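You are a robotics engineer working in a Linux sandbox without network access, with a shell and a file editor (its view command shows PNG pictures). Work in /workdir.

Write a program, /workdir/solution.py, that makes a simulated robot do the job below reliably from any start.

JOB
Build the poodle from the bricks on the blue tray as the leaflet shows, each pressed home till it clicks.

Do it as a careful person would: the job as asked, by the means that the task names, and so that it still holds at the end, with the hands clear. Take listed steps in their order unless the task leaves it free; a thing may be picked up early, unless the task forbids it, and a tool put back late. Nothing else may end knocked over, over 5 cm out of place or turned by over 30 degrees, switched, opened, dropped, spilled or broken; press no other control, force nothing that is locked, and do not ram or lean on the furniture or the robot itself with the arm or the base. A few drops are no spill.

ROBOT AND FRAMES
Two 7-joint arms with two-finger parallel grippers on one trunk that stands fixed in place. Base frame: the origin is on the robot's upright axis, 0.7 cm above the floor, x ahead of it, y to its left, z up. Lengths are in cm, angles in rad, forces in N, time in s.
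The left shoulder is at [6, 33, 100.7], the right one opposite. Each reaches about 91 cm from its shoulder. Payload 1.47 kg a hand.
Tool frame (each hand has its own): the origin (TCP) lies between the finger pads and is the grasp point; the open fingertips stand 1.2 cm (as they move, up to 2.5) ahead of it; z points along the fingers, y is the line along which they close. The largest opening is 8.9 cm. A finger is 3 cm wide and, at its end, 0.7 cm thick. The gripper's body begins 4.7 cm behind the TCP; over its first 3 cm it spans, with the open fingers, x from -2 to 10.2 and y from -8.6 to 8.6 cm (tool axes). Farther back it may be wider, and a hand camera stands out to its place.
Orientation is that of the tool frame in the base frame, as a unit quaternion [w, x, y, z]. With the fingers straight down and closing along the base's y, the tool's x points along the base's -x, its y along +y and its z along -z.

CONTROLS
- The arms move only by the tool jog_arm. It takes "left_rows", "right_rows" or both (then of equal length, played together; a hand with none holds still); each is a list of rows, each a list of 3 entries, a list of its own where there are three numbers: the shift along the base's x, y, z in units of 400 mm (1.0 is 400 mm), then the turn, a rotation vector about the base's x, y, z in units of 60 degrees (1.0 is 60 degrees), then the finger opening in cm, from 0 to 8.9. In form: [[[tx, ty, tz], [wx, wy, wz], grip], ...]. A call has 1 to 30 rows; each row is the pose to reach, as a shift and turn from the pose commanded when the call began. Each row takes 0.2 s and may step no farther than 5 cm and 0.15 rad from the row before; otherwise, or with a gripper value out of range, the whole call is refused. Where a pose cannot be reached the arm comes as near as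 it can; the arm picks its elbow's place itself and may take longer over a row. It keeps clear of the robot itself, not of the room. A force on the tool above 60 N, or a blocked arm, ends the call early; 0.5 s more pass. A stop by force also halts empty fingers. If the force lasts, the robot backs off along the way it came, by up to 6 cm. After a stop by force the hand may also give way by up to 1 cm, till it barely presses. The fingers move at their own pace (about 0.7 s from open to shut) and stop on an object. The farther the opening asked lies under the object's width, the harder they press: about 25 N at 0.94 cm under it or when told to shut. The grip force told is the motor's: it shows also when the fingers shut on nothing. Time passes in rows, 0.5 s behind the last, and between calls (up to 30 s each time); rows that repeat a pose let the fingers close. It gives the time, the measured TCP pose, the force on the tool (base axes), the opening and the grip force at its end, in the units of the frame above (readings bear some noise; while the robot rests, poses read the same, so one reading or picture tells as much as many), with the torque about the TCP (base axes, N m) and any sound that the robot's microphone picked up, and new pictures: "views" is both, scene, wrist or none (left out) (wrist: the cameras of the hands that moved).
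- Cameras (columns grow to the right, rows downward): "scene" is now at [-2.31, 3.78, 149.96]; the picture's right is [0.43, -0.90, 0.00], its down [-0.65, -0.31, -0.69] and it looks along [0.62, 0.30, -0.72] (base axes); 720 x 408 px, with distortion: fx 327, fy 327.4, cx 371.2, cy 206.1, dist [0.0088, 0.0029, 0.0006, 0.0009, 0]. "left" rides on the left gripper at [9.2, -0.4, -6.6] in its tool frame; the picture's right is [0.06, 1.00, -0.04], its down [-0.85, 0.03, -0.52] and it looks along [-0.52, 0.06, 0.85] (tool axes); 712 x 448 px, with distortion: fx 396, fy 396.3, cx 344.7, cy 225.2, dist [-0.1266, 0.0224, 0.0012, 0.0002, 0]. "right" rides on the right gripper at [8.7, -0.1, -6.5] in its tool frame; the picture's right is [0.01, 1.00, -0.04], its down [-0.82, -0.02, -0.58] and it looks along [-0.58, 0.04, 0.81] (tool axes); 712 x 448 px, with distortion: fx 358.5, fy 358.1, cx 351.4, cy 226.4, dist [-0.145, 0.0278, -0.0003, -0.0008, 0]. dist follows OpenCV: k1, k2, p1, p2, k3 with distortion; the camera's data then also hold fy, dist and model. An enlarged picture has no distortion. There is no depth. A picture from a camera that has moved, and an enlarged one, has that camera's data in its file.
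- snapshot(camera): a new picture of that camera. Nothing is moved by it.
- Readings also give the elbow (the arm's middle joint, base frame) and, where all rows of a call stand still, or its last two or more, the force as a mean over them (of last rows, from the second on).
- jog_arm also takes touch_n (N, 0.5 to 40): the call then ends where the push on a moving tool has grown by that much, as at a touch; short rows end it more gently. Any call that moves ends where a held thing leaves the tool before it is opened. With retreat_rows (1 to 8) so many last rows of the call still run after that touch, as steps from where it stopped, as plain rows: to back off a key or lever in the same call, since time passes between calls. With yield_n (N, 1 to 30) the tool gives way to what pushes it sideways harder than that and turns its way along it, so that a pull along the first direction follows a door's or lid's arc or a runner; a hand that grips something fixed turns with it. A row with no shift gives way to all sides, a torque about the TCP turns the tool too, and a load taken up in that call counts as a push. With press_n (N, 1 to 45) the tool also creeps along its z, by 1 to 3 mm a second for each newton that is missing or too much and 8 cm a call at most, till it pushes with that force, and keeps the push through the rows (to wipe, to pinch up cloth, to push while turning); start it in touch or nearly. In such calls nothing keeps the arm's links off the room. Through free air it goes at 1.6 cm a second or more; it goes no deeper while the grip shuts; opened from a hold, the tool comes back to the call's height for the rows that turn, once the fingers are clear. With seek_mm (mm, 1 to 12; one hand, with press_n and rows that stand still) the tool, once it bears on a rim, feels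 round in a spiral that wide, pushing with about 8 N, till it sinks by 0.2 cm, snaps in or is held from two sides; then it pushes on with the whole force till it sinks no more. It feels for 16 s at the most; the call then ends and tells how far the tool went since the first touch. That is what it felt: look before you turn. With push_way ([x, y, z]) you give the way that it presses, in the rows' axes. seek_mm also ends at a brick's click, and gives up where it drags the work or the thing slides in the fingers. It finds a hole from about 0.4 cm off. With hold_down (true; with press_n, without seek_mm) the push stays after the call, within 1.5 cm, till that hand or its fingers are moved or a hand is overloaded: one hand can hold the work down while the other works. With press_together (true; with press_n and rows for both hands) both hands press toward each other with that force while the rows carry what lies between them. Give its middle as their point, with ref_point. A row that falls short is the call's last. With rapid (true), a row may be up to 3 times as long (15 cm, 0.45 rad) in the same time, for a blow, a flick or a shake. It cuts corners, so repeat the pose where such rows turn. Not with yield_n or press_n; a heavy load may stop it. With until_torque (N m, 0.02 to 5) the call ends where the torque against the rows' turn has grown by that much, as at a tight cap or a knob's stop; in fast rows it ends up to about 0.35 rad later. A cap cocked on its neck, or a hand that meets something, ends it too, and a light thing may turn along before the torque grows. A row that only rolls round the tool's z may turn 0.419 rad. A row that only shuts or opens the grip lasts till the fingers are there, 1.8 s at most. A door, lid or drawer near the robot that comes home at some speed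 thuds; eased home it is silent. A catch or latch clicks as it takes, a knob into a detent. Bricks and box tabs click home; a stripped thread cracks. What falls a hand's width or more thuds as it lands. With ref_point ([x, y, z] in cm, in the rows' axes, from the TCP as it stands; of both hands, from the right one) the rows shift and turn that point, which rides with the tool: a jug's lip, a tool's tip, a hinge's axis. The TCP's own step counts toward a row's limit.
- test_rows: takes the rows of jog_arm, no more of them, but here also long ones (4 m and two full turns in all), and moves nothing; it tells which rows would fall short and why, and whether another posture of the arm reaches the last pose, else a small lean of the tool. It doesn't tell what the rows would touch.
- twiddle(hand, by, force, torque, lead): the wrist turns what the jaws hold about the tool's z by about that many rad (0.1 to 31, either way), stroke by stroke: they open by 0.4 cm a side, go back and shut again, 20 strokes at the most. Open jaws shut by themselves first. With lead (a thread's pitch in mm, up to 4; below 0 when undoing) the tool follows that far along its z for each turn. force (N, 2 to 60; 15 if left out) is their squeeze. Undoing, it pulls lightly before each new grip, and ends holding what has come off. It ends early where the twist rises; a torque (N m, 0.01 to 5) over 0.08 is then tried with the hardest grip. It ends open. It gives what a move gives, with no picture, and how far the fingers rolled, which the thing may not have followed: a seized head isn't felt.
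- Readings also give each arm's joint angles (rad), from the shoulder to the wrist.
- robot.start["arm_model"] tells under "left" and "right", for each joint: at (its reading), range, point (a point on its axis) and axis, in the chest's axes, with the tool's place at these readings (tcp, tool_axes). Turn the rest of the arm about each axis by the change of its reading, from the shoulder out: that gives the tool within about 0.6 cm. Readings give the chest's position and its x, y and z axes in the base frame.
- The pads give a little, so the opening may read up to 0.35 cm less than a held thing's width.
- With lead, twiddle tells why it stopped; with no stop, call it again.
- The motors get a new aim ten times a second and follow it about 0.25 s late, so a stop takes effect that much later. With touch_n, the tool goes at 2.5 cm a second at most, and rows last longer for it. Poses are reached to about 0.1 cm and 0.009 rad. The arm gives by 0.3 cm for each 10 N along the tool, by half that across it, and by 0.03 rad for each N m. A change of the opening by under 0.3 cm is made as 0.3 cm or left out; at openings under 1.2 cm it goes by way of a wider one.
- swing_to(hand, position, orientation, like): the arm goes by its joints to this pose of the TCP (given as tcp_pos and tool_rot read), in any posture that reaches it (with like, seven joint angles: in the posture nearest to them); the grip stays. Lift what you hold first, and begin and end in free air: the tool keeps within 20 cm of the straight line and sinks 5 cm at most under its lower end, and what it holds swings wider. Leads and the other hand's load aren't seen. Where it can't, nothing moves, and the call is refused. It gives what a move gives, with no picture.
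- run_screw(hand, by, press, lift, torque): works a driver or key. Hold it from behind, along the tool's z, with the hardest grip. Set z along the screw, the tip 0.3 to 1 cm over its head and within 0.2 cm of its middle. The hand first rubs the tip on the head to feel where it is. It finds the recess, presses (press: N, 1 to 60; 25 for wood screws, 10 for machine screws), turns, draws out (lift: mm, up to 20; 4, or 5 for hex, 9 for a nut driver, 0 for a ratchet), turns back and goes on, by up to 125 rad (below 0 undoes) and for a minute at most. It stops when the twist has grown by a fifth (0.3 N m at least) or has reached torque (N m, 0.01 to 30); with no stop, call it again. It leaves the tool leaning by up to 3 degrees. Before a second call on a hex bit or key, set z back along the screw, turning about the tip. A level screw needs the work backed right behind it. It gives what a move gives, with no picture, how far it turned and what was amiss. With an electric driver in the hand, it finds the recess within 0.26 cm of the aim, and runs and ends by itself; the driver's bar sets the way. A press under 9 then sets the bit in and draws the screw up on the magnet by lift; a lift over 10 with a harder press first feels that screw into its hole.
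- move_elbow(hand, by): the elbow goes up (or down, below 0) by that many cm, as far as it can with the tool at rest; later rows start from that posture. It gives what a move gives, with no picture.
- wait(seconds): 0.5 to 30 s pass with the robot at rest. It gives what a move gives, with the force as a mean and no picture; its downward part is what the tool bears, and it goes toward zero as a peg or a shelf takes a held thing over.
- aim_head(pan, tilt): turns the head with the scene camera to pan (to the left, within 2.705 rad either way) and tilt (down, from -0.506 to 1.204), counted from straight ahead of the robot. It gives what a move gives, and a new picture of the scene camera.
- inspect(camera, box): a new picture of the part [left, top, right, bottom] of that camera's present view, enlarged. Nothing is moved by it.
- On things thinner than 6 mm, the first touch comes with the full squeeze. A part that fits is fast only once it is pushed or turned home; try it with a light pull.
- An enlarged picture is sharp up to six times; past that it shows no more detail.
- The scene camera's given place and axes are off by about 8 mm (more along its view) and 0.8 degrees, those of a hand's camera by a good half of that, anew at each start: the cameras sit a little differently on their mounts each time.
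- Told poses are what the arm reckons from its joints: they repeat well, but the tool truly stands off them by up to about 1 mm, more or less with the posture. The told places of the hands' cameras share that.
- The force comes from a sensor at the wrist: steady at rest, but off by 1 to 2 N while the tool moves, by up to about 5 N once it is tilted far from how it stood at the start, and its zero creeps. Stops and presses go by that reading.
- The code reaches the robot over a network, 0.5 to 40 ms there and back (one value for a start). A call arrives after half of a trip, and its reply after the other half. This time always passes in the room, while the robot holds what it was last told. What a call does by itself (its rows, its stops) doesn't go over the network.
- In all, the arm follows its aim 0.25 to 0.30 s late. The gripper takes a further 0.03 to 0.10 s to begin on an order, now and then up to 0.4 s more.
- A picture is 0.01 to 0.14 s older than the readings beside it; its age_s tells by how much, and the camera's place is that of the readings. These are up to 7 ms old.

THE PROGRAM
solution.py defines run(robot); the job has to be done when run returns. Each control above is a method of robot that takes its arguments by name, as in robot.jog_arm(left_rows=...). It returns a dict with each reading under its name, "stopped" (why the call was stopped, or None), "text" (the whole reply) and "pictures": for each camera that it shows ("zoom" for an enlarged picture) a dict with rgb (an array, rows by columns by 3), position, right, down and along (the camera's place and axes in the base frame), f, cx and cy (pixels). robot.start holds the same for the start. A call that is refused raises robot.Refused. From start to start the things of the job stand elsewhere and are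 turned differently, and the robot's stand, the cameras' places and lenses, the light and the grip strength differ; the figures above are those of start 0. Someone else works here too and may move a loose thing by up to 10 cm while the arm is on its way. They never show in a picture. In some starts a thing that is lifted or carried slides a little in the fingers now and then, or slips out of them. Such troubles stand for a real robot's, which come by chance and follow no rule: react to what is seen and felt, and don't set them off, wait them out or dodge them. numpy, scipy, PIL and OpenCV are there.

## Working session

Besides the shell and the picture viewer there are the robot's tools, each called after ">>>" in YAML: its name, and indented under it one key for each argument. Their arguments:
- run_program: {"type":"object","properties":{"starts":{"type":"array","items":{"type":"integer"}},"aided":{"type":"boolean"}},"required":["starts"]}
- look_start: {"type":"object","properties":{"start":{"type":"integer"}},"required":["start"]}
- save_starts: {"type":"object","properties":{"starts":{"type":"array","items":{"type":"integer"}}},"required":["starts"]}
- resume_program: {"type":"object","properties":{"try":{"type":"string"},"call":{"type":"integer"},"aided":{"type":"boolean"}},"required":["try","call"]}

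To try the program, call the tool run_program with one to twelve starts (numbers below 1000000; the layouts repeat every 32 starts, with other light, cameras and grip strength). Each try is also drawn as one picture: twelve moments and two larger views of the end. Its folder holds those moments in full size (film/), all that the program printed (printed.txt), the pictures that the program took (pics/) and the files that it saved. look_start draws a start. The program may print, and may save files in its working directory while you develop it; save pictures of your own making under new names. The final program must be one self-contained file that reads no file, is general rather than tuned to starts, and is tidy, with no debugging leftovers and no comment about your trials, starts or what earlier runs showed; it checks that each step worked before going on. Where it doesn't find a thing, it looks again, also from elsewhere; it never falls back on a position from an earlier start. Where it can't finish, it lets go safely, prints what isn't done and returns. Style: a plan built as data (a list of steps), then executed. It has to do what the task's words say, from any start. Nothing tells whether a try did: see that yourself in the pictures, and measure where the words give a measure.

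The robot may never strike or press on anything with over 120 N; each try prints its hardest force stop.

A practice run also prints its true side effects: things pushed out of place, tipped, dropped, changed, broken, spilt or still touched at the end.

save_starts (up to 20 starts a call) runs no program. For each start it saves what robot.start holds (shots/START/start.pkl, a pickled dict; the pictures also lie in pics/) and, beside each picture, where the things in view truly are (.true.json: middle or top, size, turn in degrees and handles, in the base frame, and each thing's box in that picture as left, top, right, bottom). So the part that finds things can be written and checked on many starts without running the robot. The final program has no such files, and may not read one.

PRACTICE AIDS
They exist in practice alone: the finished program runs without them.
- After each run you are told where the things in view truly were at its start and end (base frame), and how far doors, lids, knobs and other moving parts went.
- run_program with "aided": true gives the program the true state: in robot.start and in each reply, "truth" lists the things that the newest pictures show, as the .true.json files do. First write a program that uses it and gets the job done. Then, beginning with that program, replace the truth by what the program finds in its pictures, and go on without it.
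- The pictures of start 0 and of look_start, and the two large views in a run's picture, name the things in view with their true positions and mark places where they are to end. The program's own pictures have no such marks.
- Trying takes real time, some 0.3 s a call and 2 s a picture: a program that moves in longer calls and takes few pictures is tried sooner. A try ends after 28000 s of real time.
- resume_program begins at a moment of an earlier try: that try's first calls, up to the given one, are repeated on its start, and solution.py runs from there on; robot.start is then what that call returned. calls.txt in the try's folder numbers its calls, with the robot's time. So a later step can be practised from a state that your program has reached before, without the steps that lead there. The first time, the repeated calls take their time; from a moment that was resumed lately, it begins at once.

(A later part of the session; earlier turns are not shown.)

View /workdir/dev/sv_left.png

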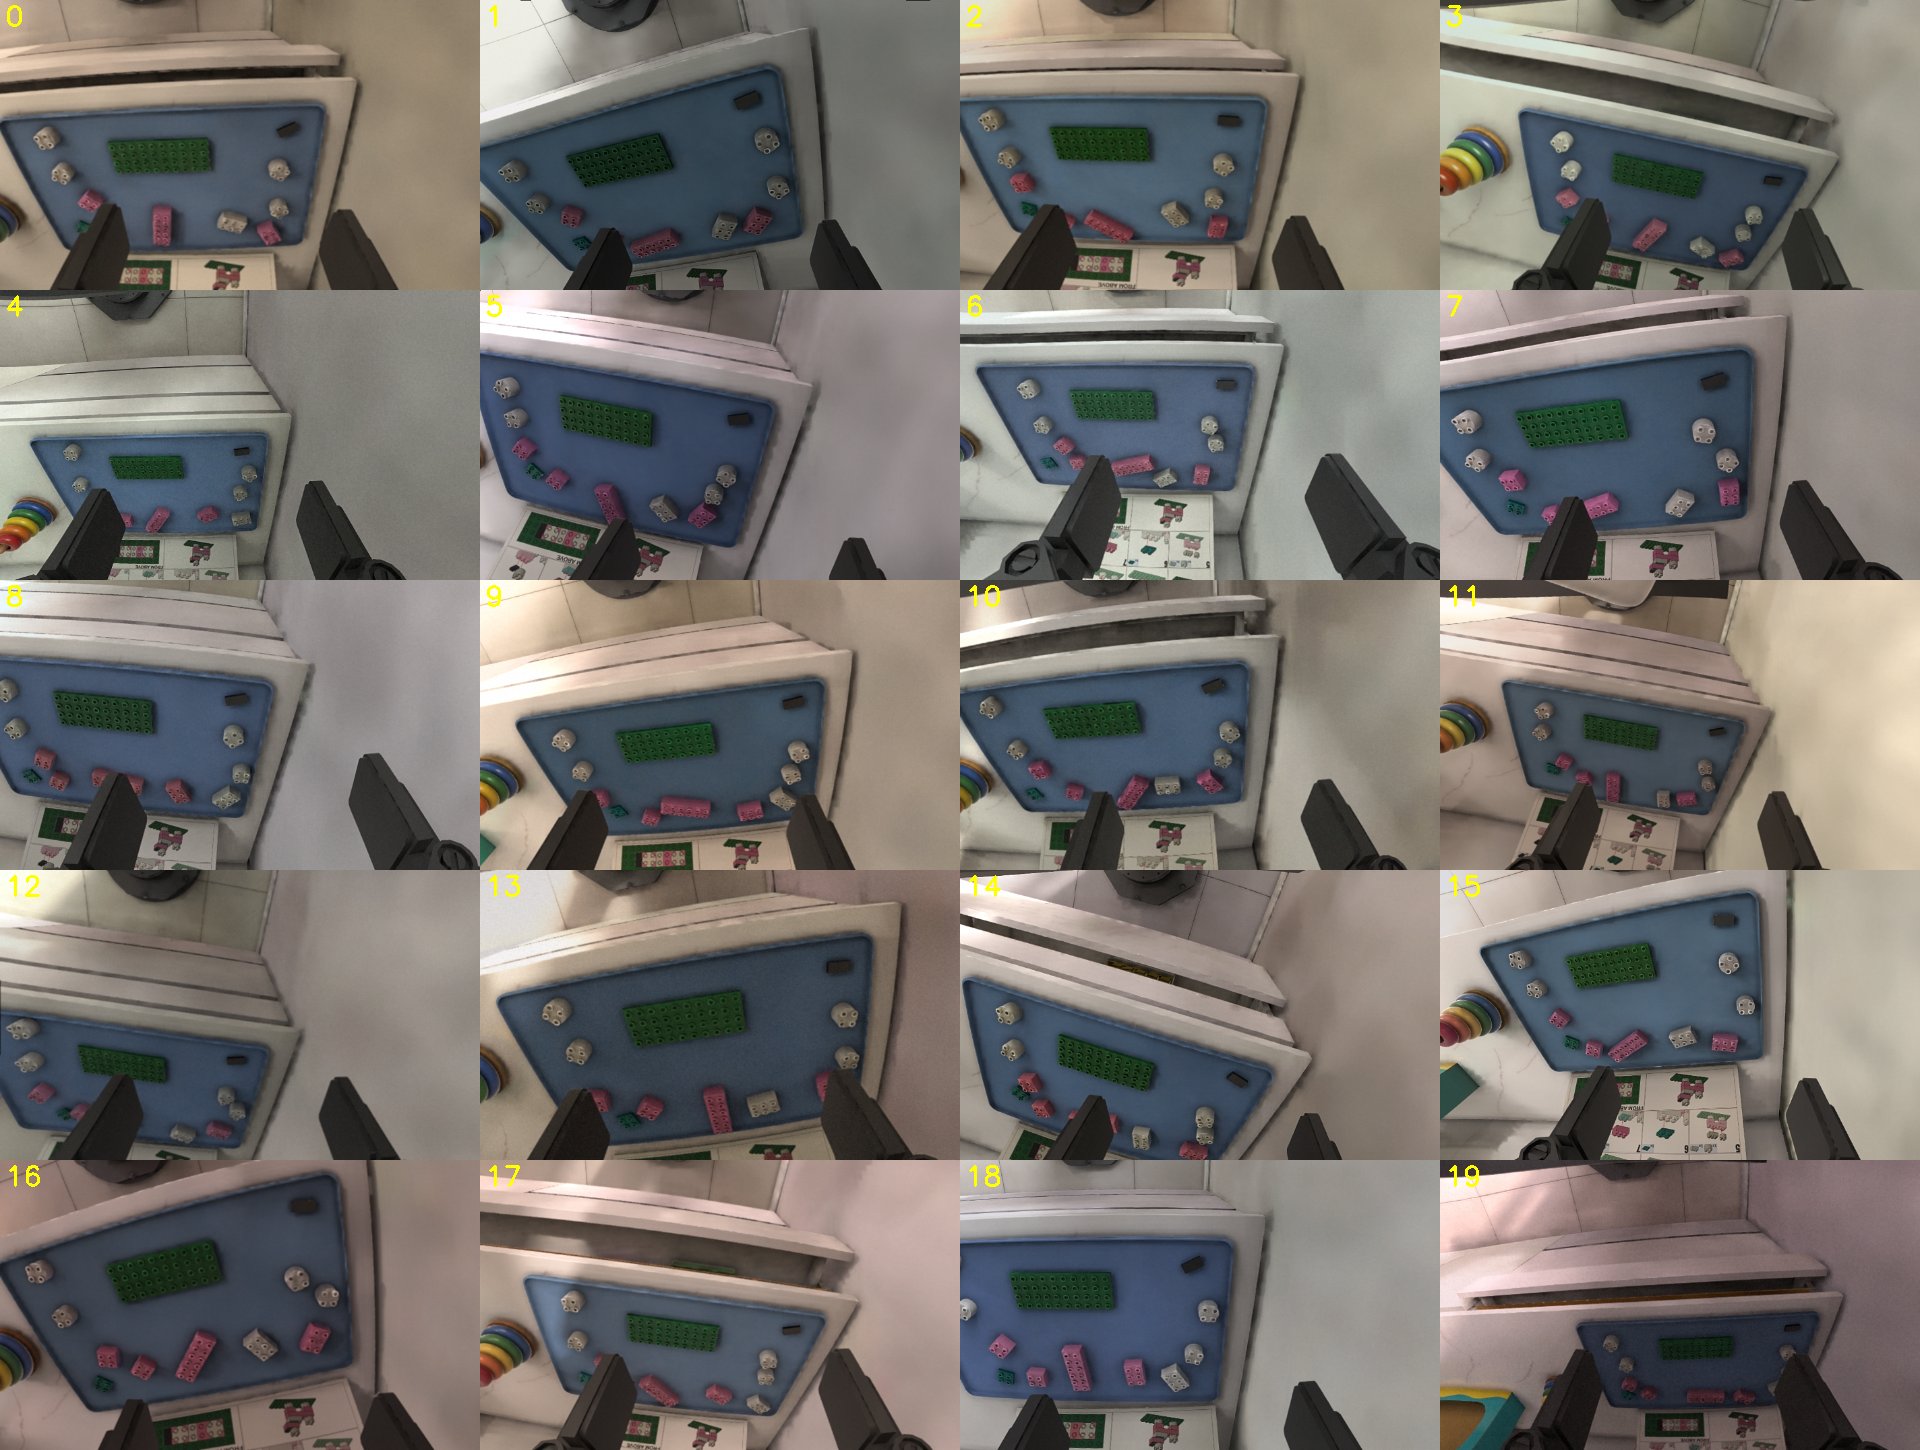

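View /workdir/dev/sv_scene.png

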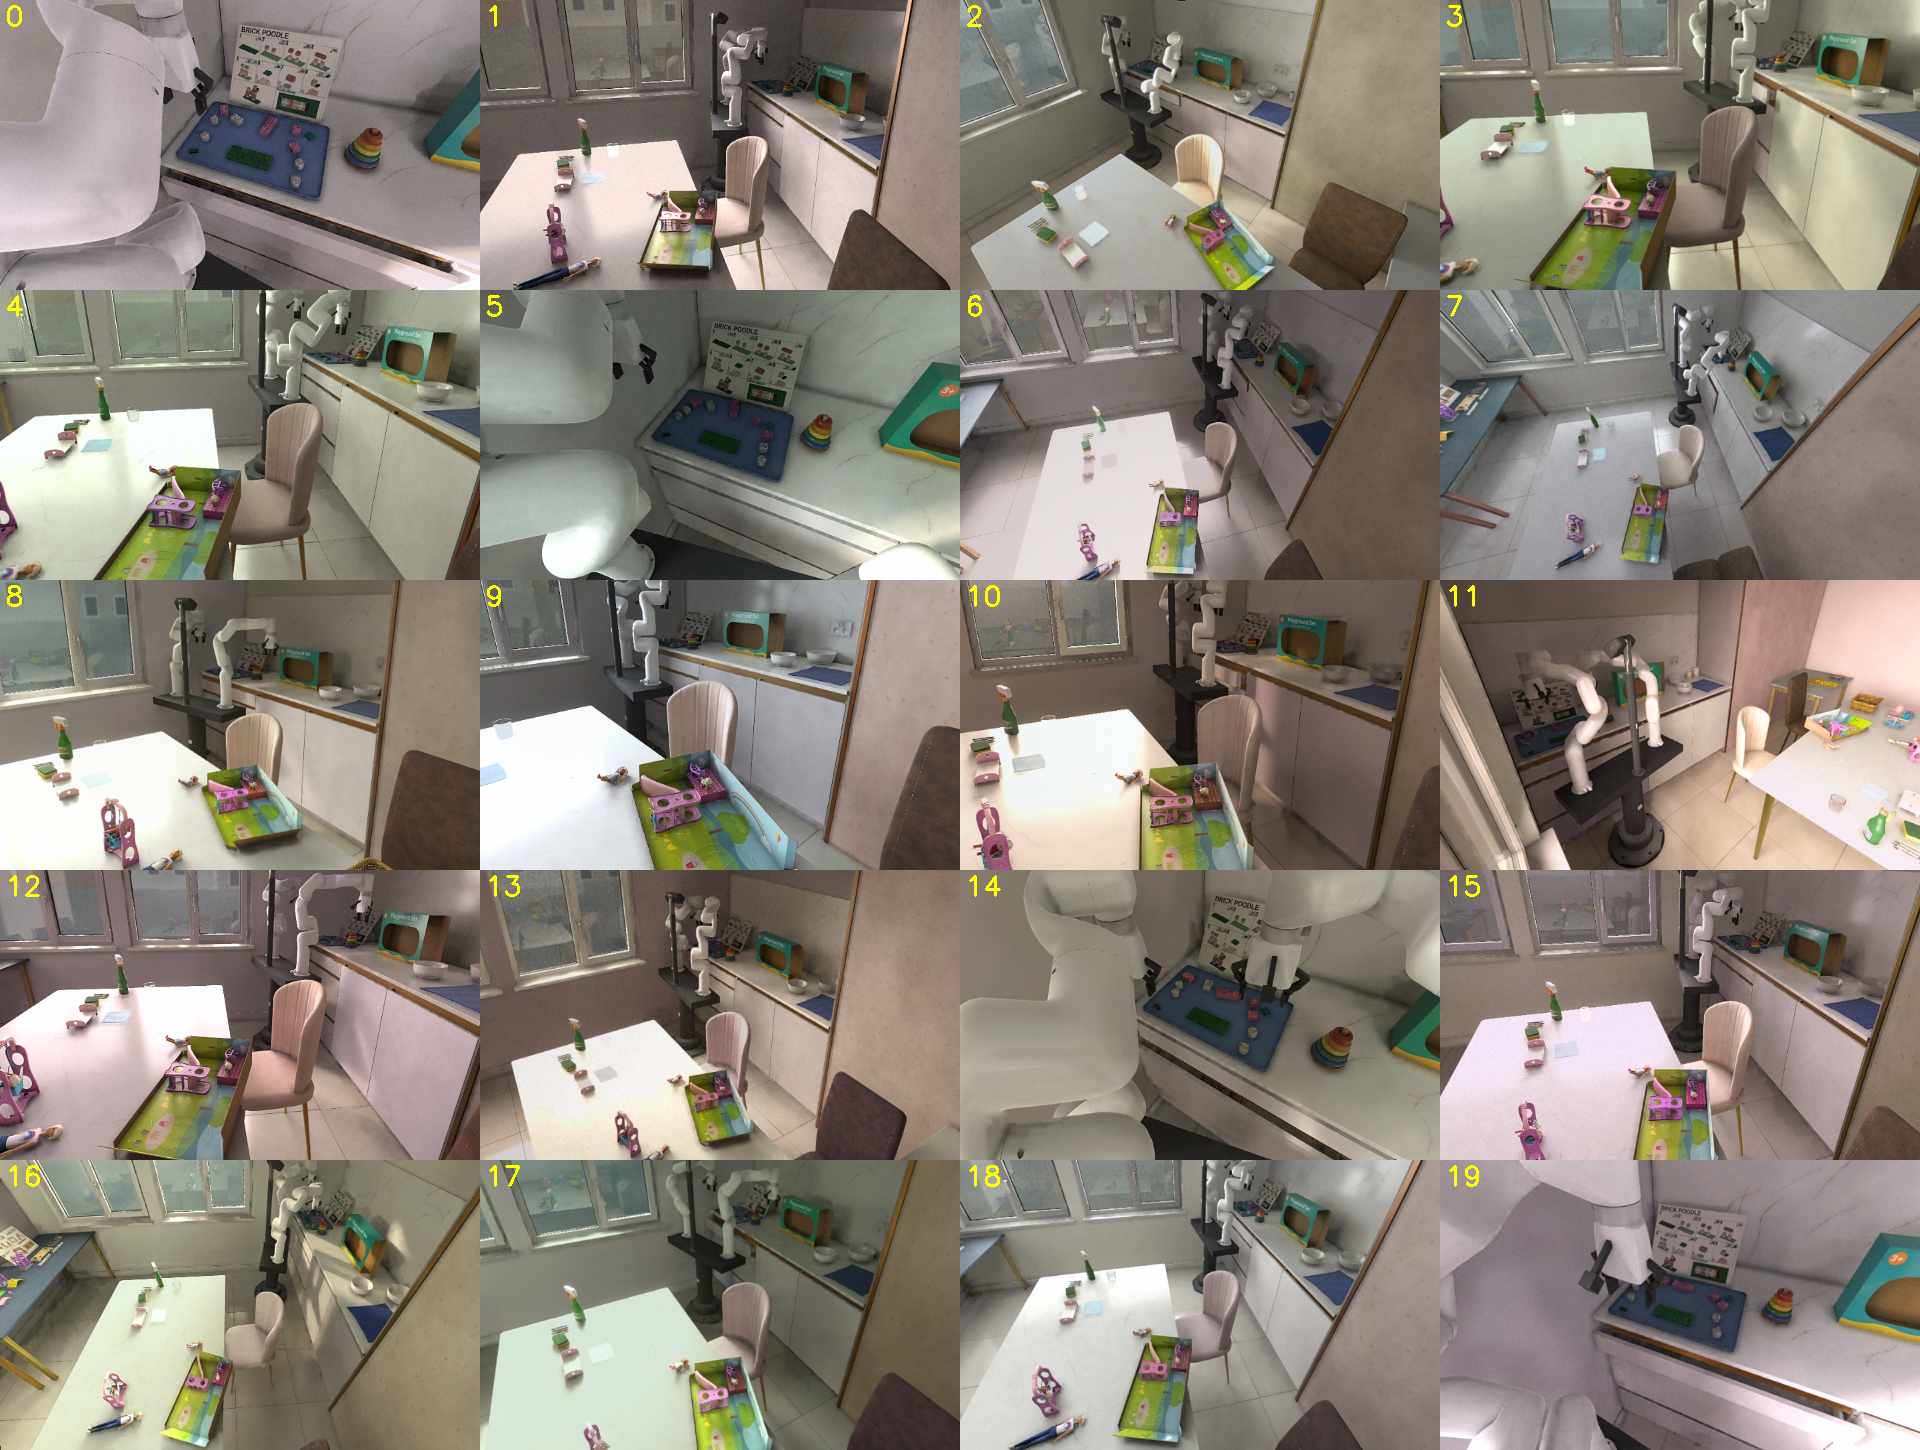

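```bash
cd /workdir; cat > solution.py <<'E'
import numpy as np, cv2, pickle
from scipy.spatial.transform import Rotation as Rot
DOWN=np.diag([-1.,1.,-1.])
def q2R(q): return Rot.from_quat([q[1],q[2],q[3],q[0]]).as_matrix()
class Arm:
    def __init__(s,robot,side):
        s.r=robot; s.side=side
        s.p=np.array(robot.start[side+'_tcp_pos'],float); s.R=q2R(robot.start[side+'_tool_rot']); s.g=8.9
    def go(s,p,R,g=None,**kw):
        p=np.array(p,float); g=s.g if g is None else g
        d=p-s.p; w=Rot.from_matrix(R@s.R.T).as_rotvec()
        n=int(max(1,np.ceil(np.linalg.norm(d)/4),np.ceil(np.linalg.norm(w)/0.14)))
        rows=[[list(d*k/n/40),list(w*k/n/(np.pi/3)),g] for k in range(1,n+1)]
        r=s.r.jog_arm(**{s.side+'_rows':rows},**kw)
        s.p,s.R,s.g=p,R,g
        print(r['text'])
        return r
def run(robot):
    L=Arm(robot,'left'); Rr=Arm(robot,'right')
    print(robot.start.keys())
    tr=robot.start['truth']
    print(tr)
    tr=tr['things'] if isinstance(tr,dict) and 'things' in tr else tr
    b=[t for t in tr if 'base' in t['name']][0]
    c=np.array(b['centre']); a=np.radians(b['yaw']+90)
    Z=Rot.from_euler('z',a).as_matrix()
    Rr.go([30,-35,122],DOWN)
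    r=L.go(c+Z@[8,0,27],Z@Rot.from_euler('y',-0.75).as_matrix()@DOWN,views='wrist')
    print(r.keys())
    for box in ([150,0,560,400],[150,0,360,200],[350,0,560,200],[150,190,360,390],[350,190,560,390]):
        r=robot.inspect(camera='left',box=box)
        print(r['text']); print({k:(v if k!='rgb' else v.shape) for k,v in r['pictures']['zoom'].items()})
E
```

```text
(no output)
```

>>> run_program:
  starts: [0,1]
  aided: true

```text
start 0: the program ran to its end; ended at 3 s after 7 calls; force stops 0; side effects: none; picture: runs/004_start0/film.png
truly, at the start (base frame, cm): white round brick middle [55.6, 46.9, 90.9], turned -125.0 degrees; white round brick middle [48.9, 8.8, 90.9], turned -25.0 degrees; pink two-by-two brick middle [64.2, 14.4, 90.9], turned 15.0 degrees; pink two-by-two brick middle [55.4, 12.4, 90.9], turned -133.0 degrees; pink two-by-six brick middle [61.5, 25.1, 90.9], turned 175.0 degrees; white two-by-three brick middle [59.7, 38.6, 90.9], turned -109.0 degrees; white round brick middle [46.3, 45.5, 90.9], turned -29.0 degrees; teal two-by-two building plate middle [64.1, 8.8, 90.2], turned 148.0 degrees; pink two-by-three brick middle [62.8, 46.3, 90.9], turned -149.0 degrees; black one-by-two building tile middle [39.0, 45.8, 90.0], turned -59.0 degrees; white round brick middle [41.8, 8.0, 90.9], turned -72.0 degrees; green base plate middle [45.0, 25.8, 90.2], turned -85.0 degrees; blue play tray middle [53.0, 26.7, 89.9], turned -85.0 degrees; red ring middle [61.6, -10.2, 100.2], turned -43.0 degrees; orange ring middle [61.6, -10.2, 98.1], turned -43.0 degrees
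truly, at the end (base frame, cm): white round brick middle [48.9, 8.8, 90.9], turned -25.0 degrees; pink two-by-two brick middle [64.2, 14.4, 90.9], turned 15.0 degrees; pink two-by-two brick middle [55.4, 12.4, 90.9], turned -133.0 degrees; pink two-by-six brick middle [61.5, 25.1, 90.9], turned 175.0 degrees; white two-by-three brick middle [59.7, 38.6, 90.9], turned -109.0 degrees; teal two-by-two building plate middle [64.1, 8.8, 90.2], turned 148.0 degrees; pink two-by-three brick middle [62.8, 46.3, 90.9], turned -149.0 degrees; white round brick middle [41.8, 8.0, 90.9], turned -72.0 degrees; blue play tray middle [53.0, 26.7, 89.9], turned -85.0 degrees; green base plate middle [45.0, 25.8, 90.2], turned -85.0 degrees; brick poodle leaflet middle [81.8, 28.2, 102.6], turned -87.0 degrees; red ring middle [61.6, -10.2, 100.2], turned -43.0 degrees; orange ring middle [61.6, -10.2, 98.1], turned -43.0 degrees; yellow ring middle [61.6, -10.2, 95.9], turned -43.0 degrees; green ring middle [61.6, -10.2, 93.8], turned -43.0 degrees; top drawer middle [52.3, 9.3, 75.8], slid to 4.05 (shut 0.0, open 40.0)
truly, parts that move: top drawer slides from 0 (shut) to 400 (open) mm: 40.5 at the start, 40.5 to 40.5 on the way, 40.5 at the end
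, 0.913, 2.789]
left_elbow: [-1.89, 13.8, 122.01]
right_tcp_pos: [30.02, -34.96, 121.96]
right_tool_rot: [0.001, 0.0, 1.0, 0.0]
right_wrist_force: [-0.1, 0.6, 0.4]
right_moment: [-0.08, -0.02, 0.0]
right_gripper_width: 8.88
right_grasp_force: 0.0
right_joint angles: [1.367, -0.946, -0.504, 1.785, -0.497, 2.175, -2.388]
right_elbow: [4.21, -54.21, 121.62]
left joints allow a turn about the tool's z of: [6.283, -0.349]
chest position: [0.01, -0.02, 100.69]
chest axes: [[1.0, 0.0, 0.0], [0.0, 1.0, 0.0], [0.0, 0.0, 1.0]]
head pan, tilt: [0.447, 0.808]
dict_keys(['stopped', 'text', 't', 'left_tcp_pos', 'left_tool_rot', 'left_wrist_force', 'left_moment', 'left_gripper_width', 'left_grasp_force', 'left_joint angles', 'left_elbow', 'right_tcp_pos', 'right_tool_rot', 'right_wrist_force', 'right_moment', 'right_gripper_width', 'right_grasp_force', 'right_joint angles', 'right_elbow', "left joints allow a turn about the tool's z of", 'chest position', 'chest axes', 'head pan, tilt', 'truth', 'pictures'])
1.04 times; it has an f, cx and cy of its own
{'position': array([ 41.7 ,  25.03, 115.73]), 'right': array([-0.159 ,  0.9872, -0.013 ]), 'down': array([0.2691, 0.0561, 0.9615]), 'along': array([ 0.9499,  0.1494, -0.2746]), 'f': 412.0, 'cx': 343.6, 'cy': 255.4, 'age_s': 0.02, 'rgb': (449, 712, 3)}
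2.05 times; it has an f, cx and cy of its own
{'position': array([ 41.7 ,  25.02, 115.72]), 'right': array([-0.1588,  0.9872, -0.0127]), 'down': array([0.2685, 0.0556, 0.9617]), 'along': array([ 0.9501,  0.1493, -0.2739]), 'f': 813.3, 'cx': 555.9, 'cy': 500.6, 'age_s': 0.026, 'rgb': (449, 712, 3)}
2.04 times; it has an f, cx and cy of its own
{'position': array([ 41.67,  25.  , 115.73]), 'right': array([-0.1592,  0.9871, -0.0129]), 'down': array([0.2685, 0.0558, 0.9616]), 'along': array([ 0.95  ,  0.1496, -0.2739]), 'f': 806.8, 'cx': 111.6, 'cy': 500.2, 'age_s': 0.033, 'rgb': (449, 712, 3)}
2.14 times; it has an f, cx and cy of its own
{'position': array([ 41.67,  25.01, 115.72]), 'right': array([-0.1592,  0.9871, -0.013 ]), 'down': array([0.2683, 0.0558, 0.9617]), 'along': array([ 0.95  ,  0.1496, -0.2737]), 'f': 846.3, 'cx': 558.9, 'cy': 77.8, 'age_s': 0.04, 'rgb': (449, 712, 3)}
2.12 times; it has an f, cx and cy of its own
{'position': array([ 41.67,  25.02, 115.71]), 'right': array([-0.1592,  0.9871, -0.013 ]), 'down': array([0.2682, 0.0559, 0.9617]), 'along': array([ 0.9501,  0.1496, -0.2736]), 'f': 840.4, 'cx': 107.5, 'cy': 77.9, 'age_s': 0.036, 'rgb': (449, 712, 3)}

start 1: the program ran to its end; ended at 5 s after 7 calls; force stops 0; side effects: none; picture: runs/004_start1/film.png
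truly, at the start (base frame, cm): white round brick middle [50.1, 55.9, 91.6], turned 138.0 degrees; white round brick middle [52.2, 14.2, 91.6], turned -10.0 degrees; pink two-by-two brick middle [62.3, 24.9, 91.6], turned -132.0 degrees; pink two-by-two brick middle [55.6, 19.4, 91.6], turned -28.0 degrees; pink two-by-six brick middle [63.4, 33.4, 91.6], turned -65.0 degrees; white two-by-three brick middle [59.0, 47.0, 91.6], turned 158.0 degrees; white round brick middle [41.4, 53.7, 91.6], turned 132.0 degrees; teal two-by-two building plate middle [64.2, 17.9, 91.0], turned 111.0 degrees; pink two-by-three brick middle [57.9, 52.8, 91.6], turned 153.0 degrees; black one-by-two building tile middle [35.5, 51.0, 90.8], turned -69.0 degrees; white round brick middle [45.1, 13.2, 91.6], turned 11.0 degrees; green base plate middle [44.6, 31.3, 91.0], turned -78.0 degrees; red ring middle [56.9, -2.9, 100.2], turned -100.0 degrees; orange ring middle [56.9, -2.9, 98.2], turned -100.0 degrees; yellow ring middle [56.9, -2.9, 96.2], turned -100.0 degrees; blue play tray middle [52.4, 33.1, 90.7], turned -78.0 degrees
truly, at the end (base frame, cm): white round brick middle [52.2, 14.2, 91.6], turned -10.0 degrees; pink two-by-two brick middle [62.3, 24.9, 91.6], turned -132.0 degrees; pink two-by-two brick middle [55.6, 19.4, 91.6], turned -28.0 degrees; pink two-by-six brick middle [63.4, 33.4, 91.6], turned -65.0 degrees; white two-by-three brick middle [59.0, 47.0, 91.6], turned 158.0 degrees; teal two-by-two building plate middle [64.2, 17.9, 91.0], turned 111.0 degrees; pink two-by-three brick middle [57.9, 52.8, 91.6], turned 153.0 degrees; white round brick middle [45.1, 13.2, 91.6], turned 11.0 degrees; blue play tray middle [52.4, 33.1, 90.7], turned -78.0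 degrees; green base plate middle [44.6, 31.3, 91.0], turned -78.0 degrees; brick poodle leaflet middle [82.2, 34.9, 103.3], turned -76.0 degrees; red ring middle [56.9, -2.9, 100.2], turned -100.0 degrees; orange ring middle [56.9, -2.9, 98.2], turned -100.0 degrees; yellow ring middle [56.9, -2.9, 96.2], turned -100.0 degrees; green ring middle [56.9, -2.9, 94.2], turned -100.0 degrees; blue ring middle [56.9, -2.9, 92.3], turned -100.0 degrees
oint angles: [-1.138, -0.922, 0.777, 2.199, 0.859, 0.967, 2.756]
left_elbow: [0.49, 12.31, 121.4]
right_tcp_pos: [30.04, -34.94, 122.05]
right_tool_rot: [0.001, -0.001, 1.0, 0.0]
right_wrist_force: [0.0, -0.2, 0.1]
right_moment: [0.01, 0.01, 0.0]
right_gripper_width: 8.88
right_grasp_force: 0.2
right_joint angles: [0.681, -0.712, -0.351, 1.827, -0.248, 1.983, -2.833]
right_elbow: [-4.81, -44.1, 126.09]
left joints allow a turn about the tool's z of: [6.283, -0.524]
chest position: [0.02, 0.02, 100.7]
chest axes: [[1.0, 0.0, 0.0], [0.0, 1.0, 0.0], [0.0, 0.0, 1.0]]
dict_keys(['stopped', 'text', 't', 'left_tcp_pos', 'left_tool_rot', 'left_wrist_force', 'left_moment', 'left_gripper_width', 'left_grasp_force', 'left_joint angles', 'left_elbow', 'right_tcp_pos', 'right_tool_rot', 'right_wrist_force', 'right_moment', 'right_gripper_width', 'right_grasp_force', 'right_joint angles', 'right_elbow', "left joints allow a turn about the tool's z of", 'chest position', 'chest axes', 'truth', 'pictures'])
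1.05 times; it has an f, cx and cy of its own
{'position': array([ 41.68,  31.01, 116.39]), 'right': array([-0.1737,  0.9845,  0.0253]), 'down': array([0.3136, 0.031 , 0.949 ]), 'along': array([ 0.9335,  0.1728, -0.3141]), 'f': 372.0, 'cx': 360.1, 'cy': 261.0, 'age_s': 0.021, 'rgb': (449, 712, 3)}
2.07 times; it has an f, cx and cy of its own
{'position': array([ 41.69,  31.  , 116.39]), 'right': array([-0.1734,  0.9845,  0.0253]), 'down': array([0.3134, 0.0308, 0.9491]), 'along': array([ 0.9337,  0.1726, -0.3139]), 'f': 733.2, 'cx': 586.8, 'cy': 514.5, 'age_s': 0.031, 'rgb': (449, 712, 3)}
2.07 times; it has an f, cx and cy of its own
{'position': array([ 41.69,  30.99, 116.39]), 'right': array([-0.1732,  0.9846,  0.0254]), 'down': array([0.3132, 0.0306, 0.9492]), 'along': array([ 0.9338,  0.1725, -0.3136]), 'f': 734.2, 'cx': 140.7, 'cy': 514.6, 'age_s': 0.041, 'rgb': (449, 712, 3)}
2.12 times; it has an f, cx and cy of its own
{'position': array([ 41.7 ,  30.99, 116.39]), 'right': array([-0.173 ,  0.9846,  0.0254]), 'down': array([0.313 , 0.0305, 0.9492]), 'along': array([ 0.9338,  0.1723, -0.3135]), 'f': 753.1, 'cx': 590.0, 'cy': 92.0, 'age_s': 0.018, 'rgb': (449, 712, 3)}
2.13 times; it has an f, cx and cy of its own
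{'position': array([ 41.7 ,  30.98, 116.39]), 'right': array([-0.1729,  0.9846,  0.0255]), 'down': array([0.3129, 0.0304, 0.9493]), 'along': array([ 0.9339,  0.1722, -0.3133]), 'f': 754.4, 'cx': 137.7, 'cy': 92.0, 'age_s': 0.028, 'rgb': (449, 712, 3)}
```

```bash
cd /workdir; ls runs/004_start0 runs/004_start0/pics; python3 -c "
import cv2,glob,numpy as np
f=sorted(glob.glob('runs/004_start0/pics/*.png'));print(f)
ims=[cv2.imread(x)[:448][::-1,::-1] for x in f[-6:]]
cv2.imwrite('dev/a.png',np.vstack([np.hstack(ims[0:2]),np.hstack([ims[5],ims[4]]),np.hstack([ims[3],ims[2]])]))
"
```

```text
runs/004_start0:
calls.txt
film
film.png
pics
printed.txt
solution.py

runs/004_start0/pics:
000_left.json
000_left.png
000_right.json
000_right.png
000_scene.json
000_scene.png
002_left.json
002_left.png
003_zoom.json
003_zoom.png
004_zoom.json
004_zoom.png
005_zoom.json
005_zoom.png
006_zoom.json
006_zoom.png
007_zoom.json
007_zoom.png
['runs/004_start0/pics/000_left.png', 'runs/004_start0/pics/000_right.png', 'runs/004_start0/pics/000_scene.png', 'runs/004_start0/pics/002_left.png', 'runs/004_start0/pics/003_zoom.png', 'runs/004_start0/pics/004_zoom.png', 'runs/004_start0/pics/005_zoom.png', 'runs/004_start0/pics/006_zoom.png', 'runs/004_start0/pics/007_zoom.png']
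```

View /workdir/dev/a.png

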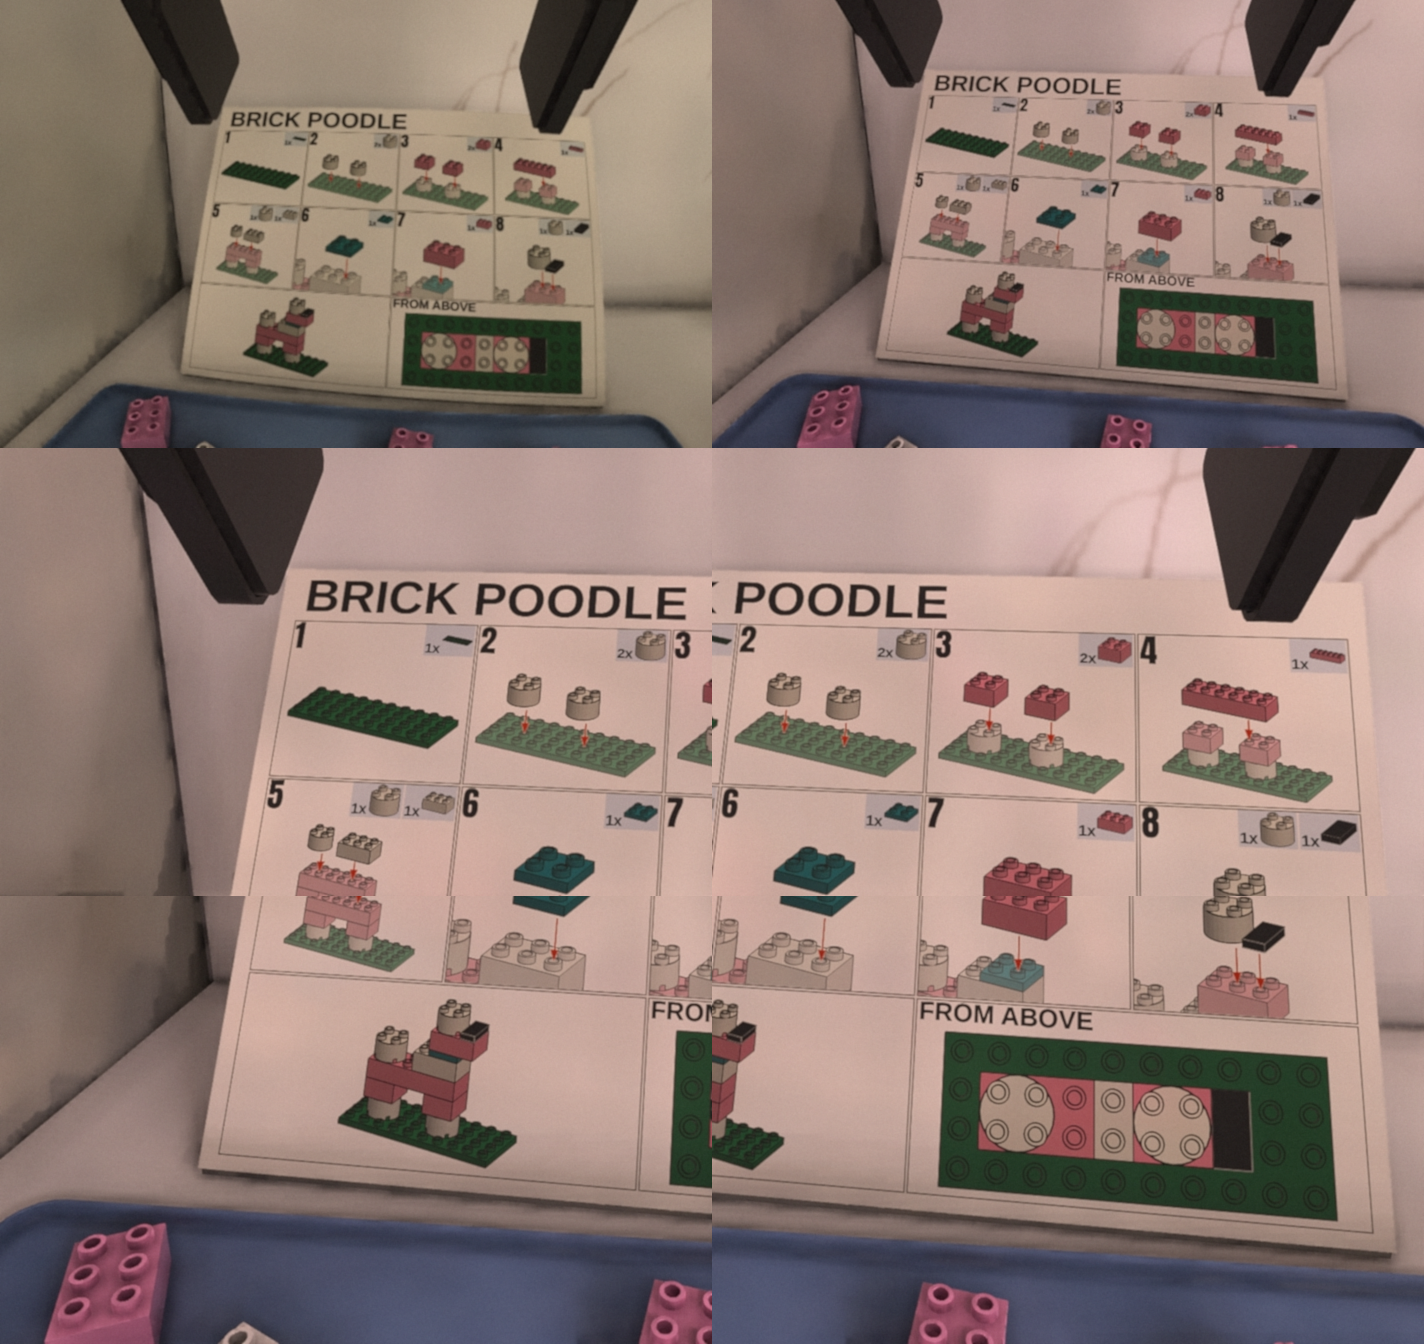

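View /workdir/runs/004_start0/film.png

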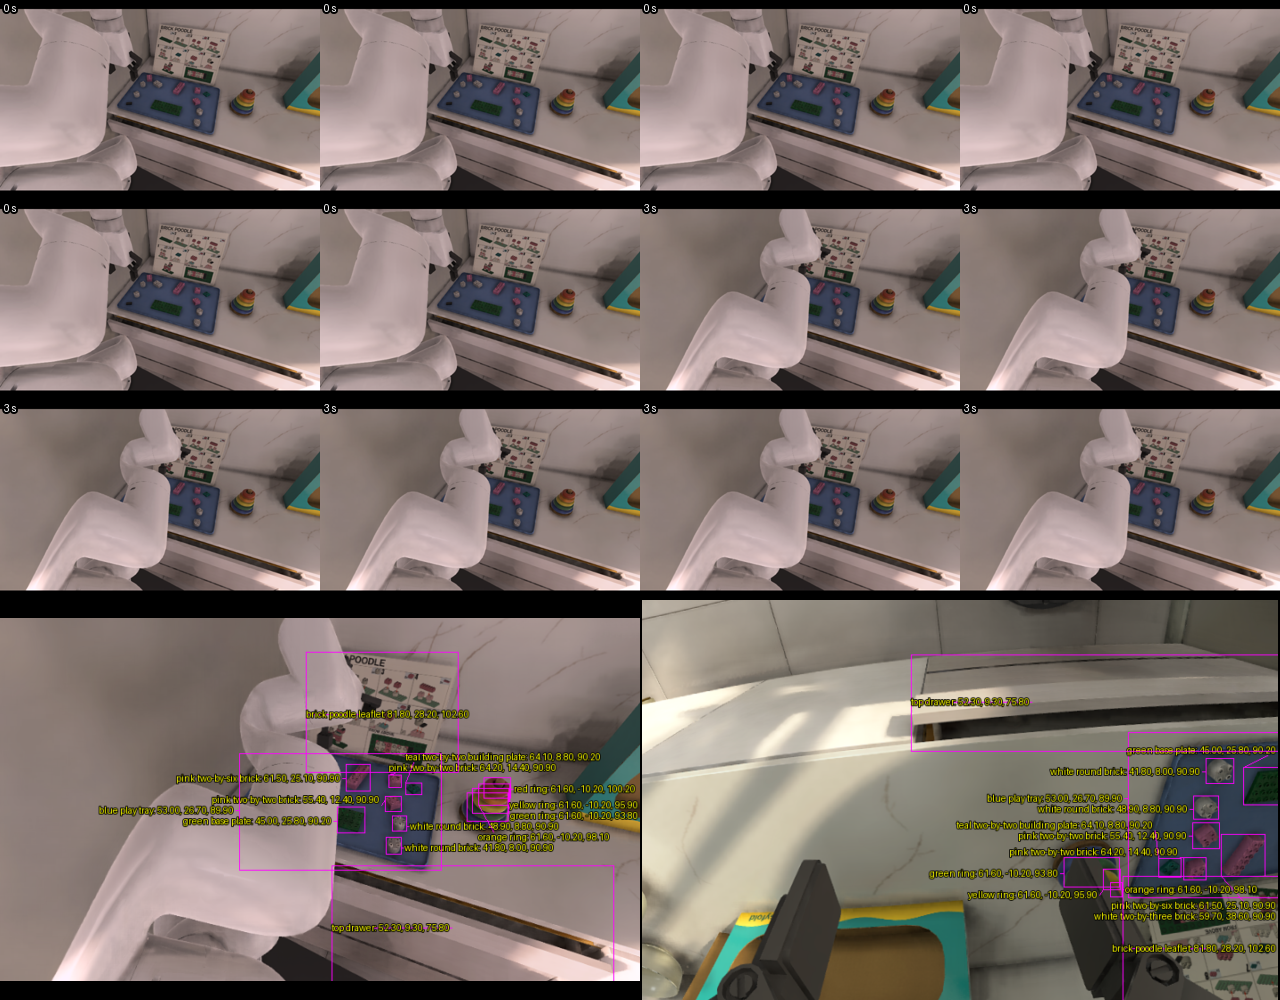

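```bash
cd /workdir
python3 - <<'E'
s=open('/workdir/solution.py').read()
i=s.index('def run')
s=s[:i].replace("        print(r['text'])\n","")+'''
def proj(p,X):
    d=np.array(X)-p['position']; x=d@p['right']/(d@p['along']); y=d@p['down']/(d@p['along'])
    k=p.get('dist',[0]*5); r2=x*x+y*y; s=1+k[0]*r2+k[1]*r2*r2
    return p['f']*x*s+p['cx'],p['f']*y*s+p['cy']
def run(robot):
    L=Arm(robot,'left'); Rr=Arm(robot,'right')
    tr=robot.start['truth']
    tr=tr['things'] if isinstance(tr,dict) and 'things' in tr else tr
    b=[t for t in tr if 'base' in t['name']][0]
    c=np.array(b['centre']); a=np.radians(b['yaw']+90)
    Z=Rot.from_euler('z',a).as_matrix()
    Rr.go([30,-35,122],DOWN)
    r=L.go(c+Z@[12,0,27],Z@Rot.from_euler('y',-0.75).as_matrix()@DOWN,views='wrist')
    u,v=proj(r['pictures']['left'],c+Z@[37,0,12])
    r=robot.inspect(camera='left',box=[max(0,u-230),max(0,v-175),u+230,v+175])
'''
open('/workdir/solution.py','w').write(s)
E
```

```text
(no output)
```

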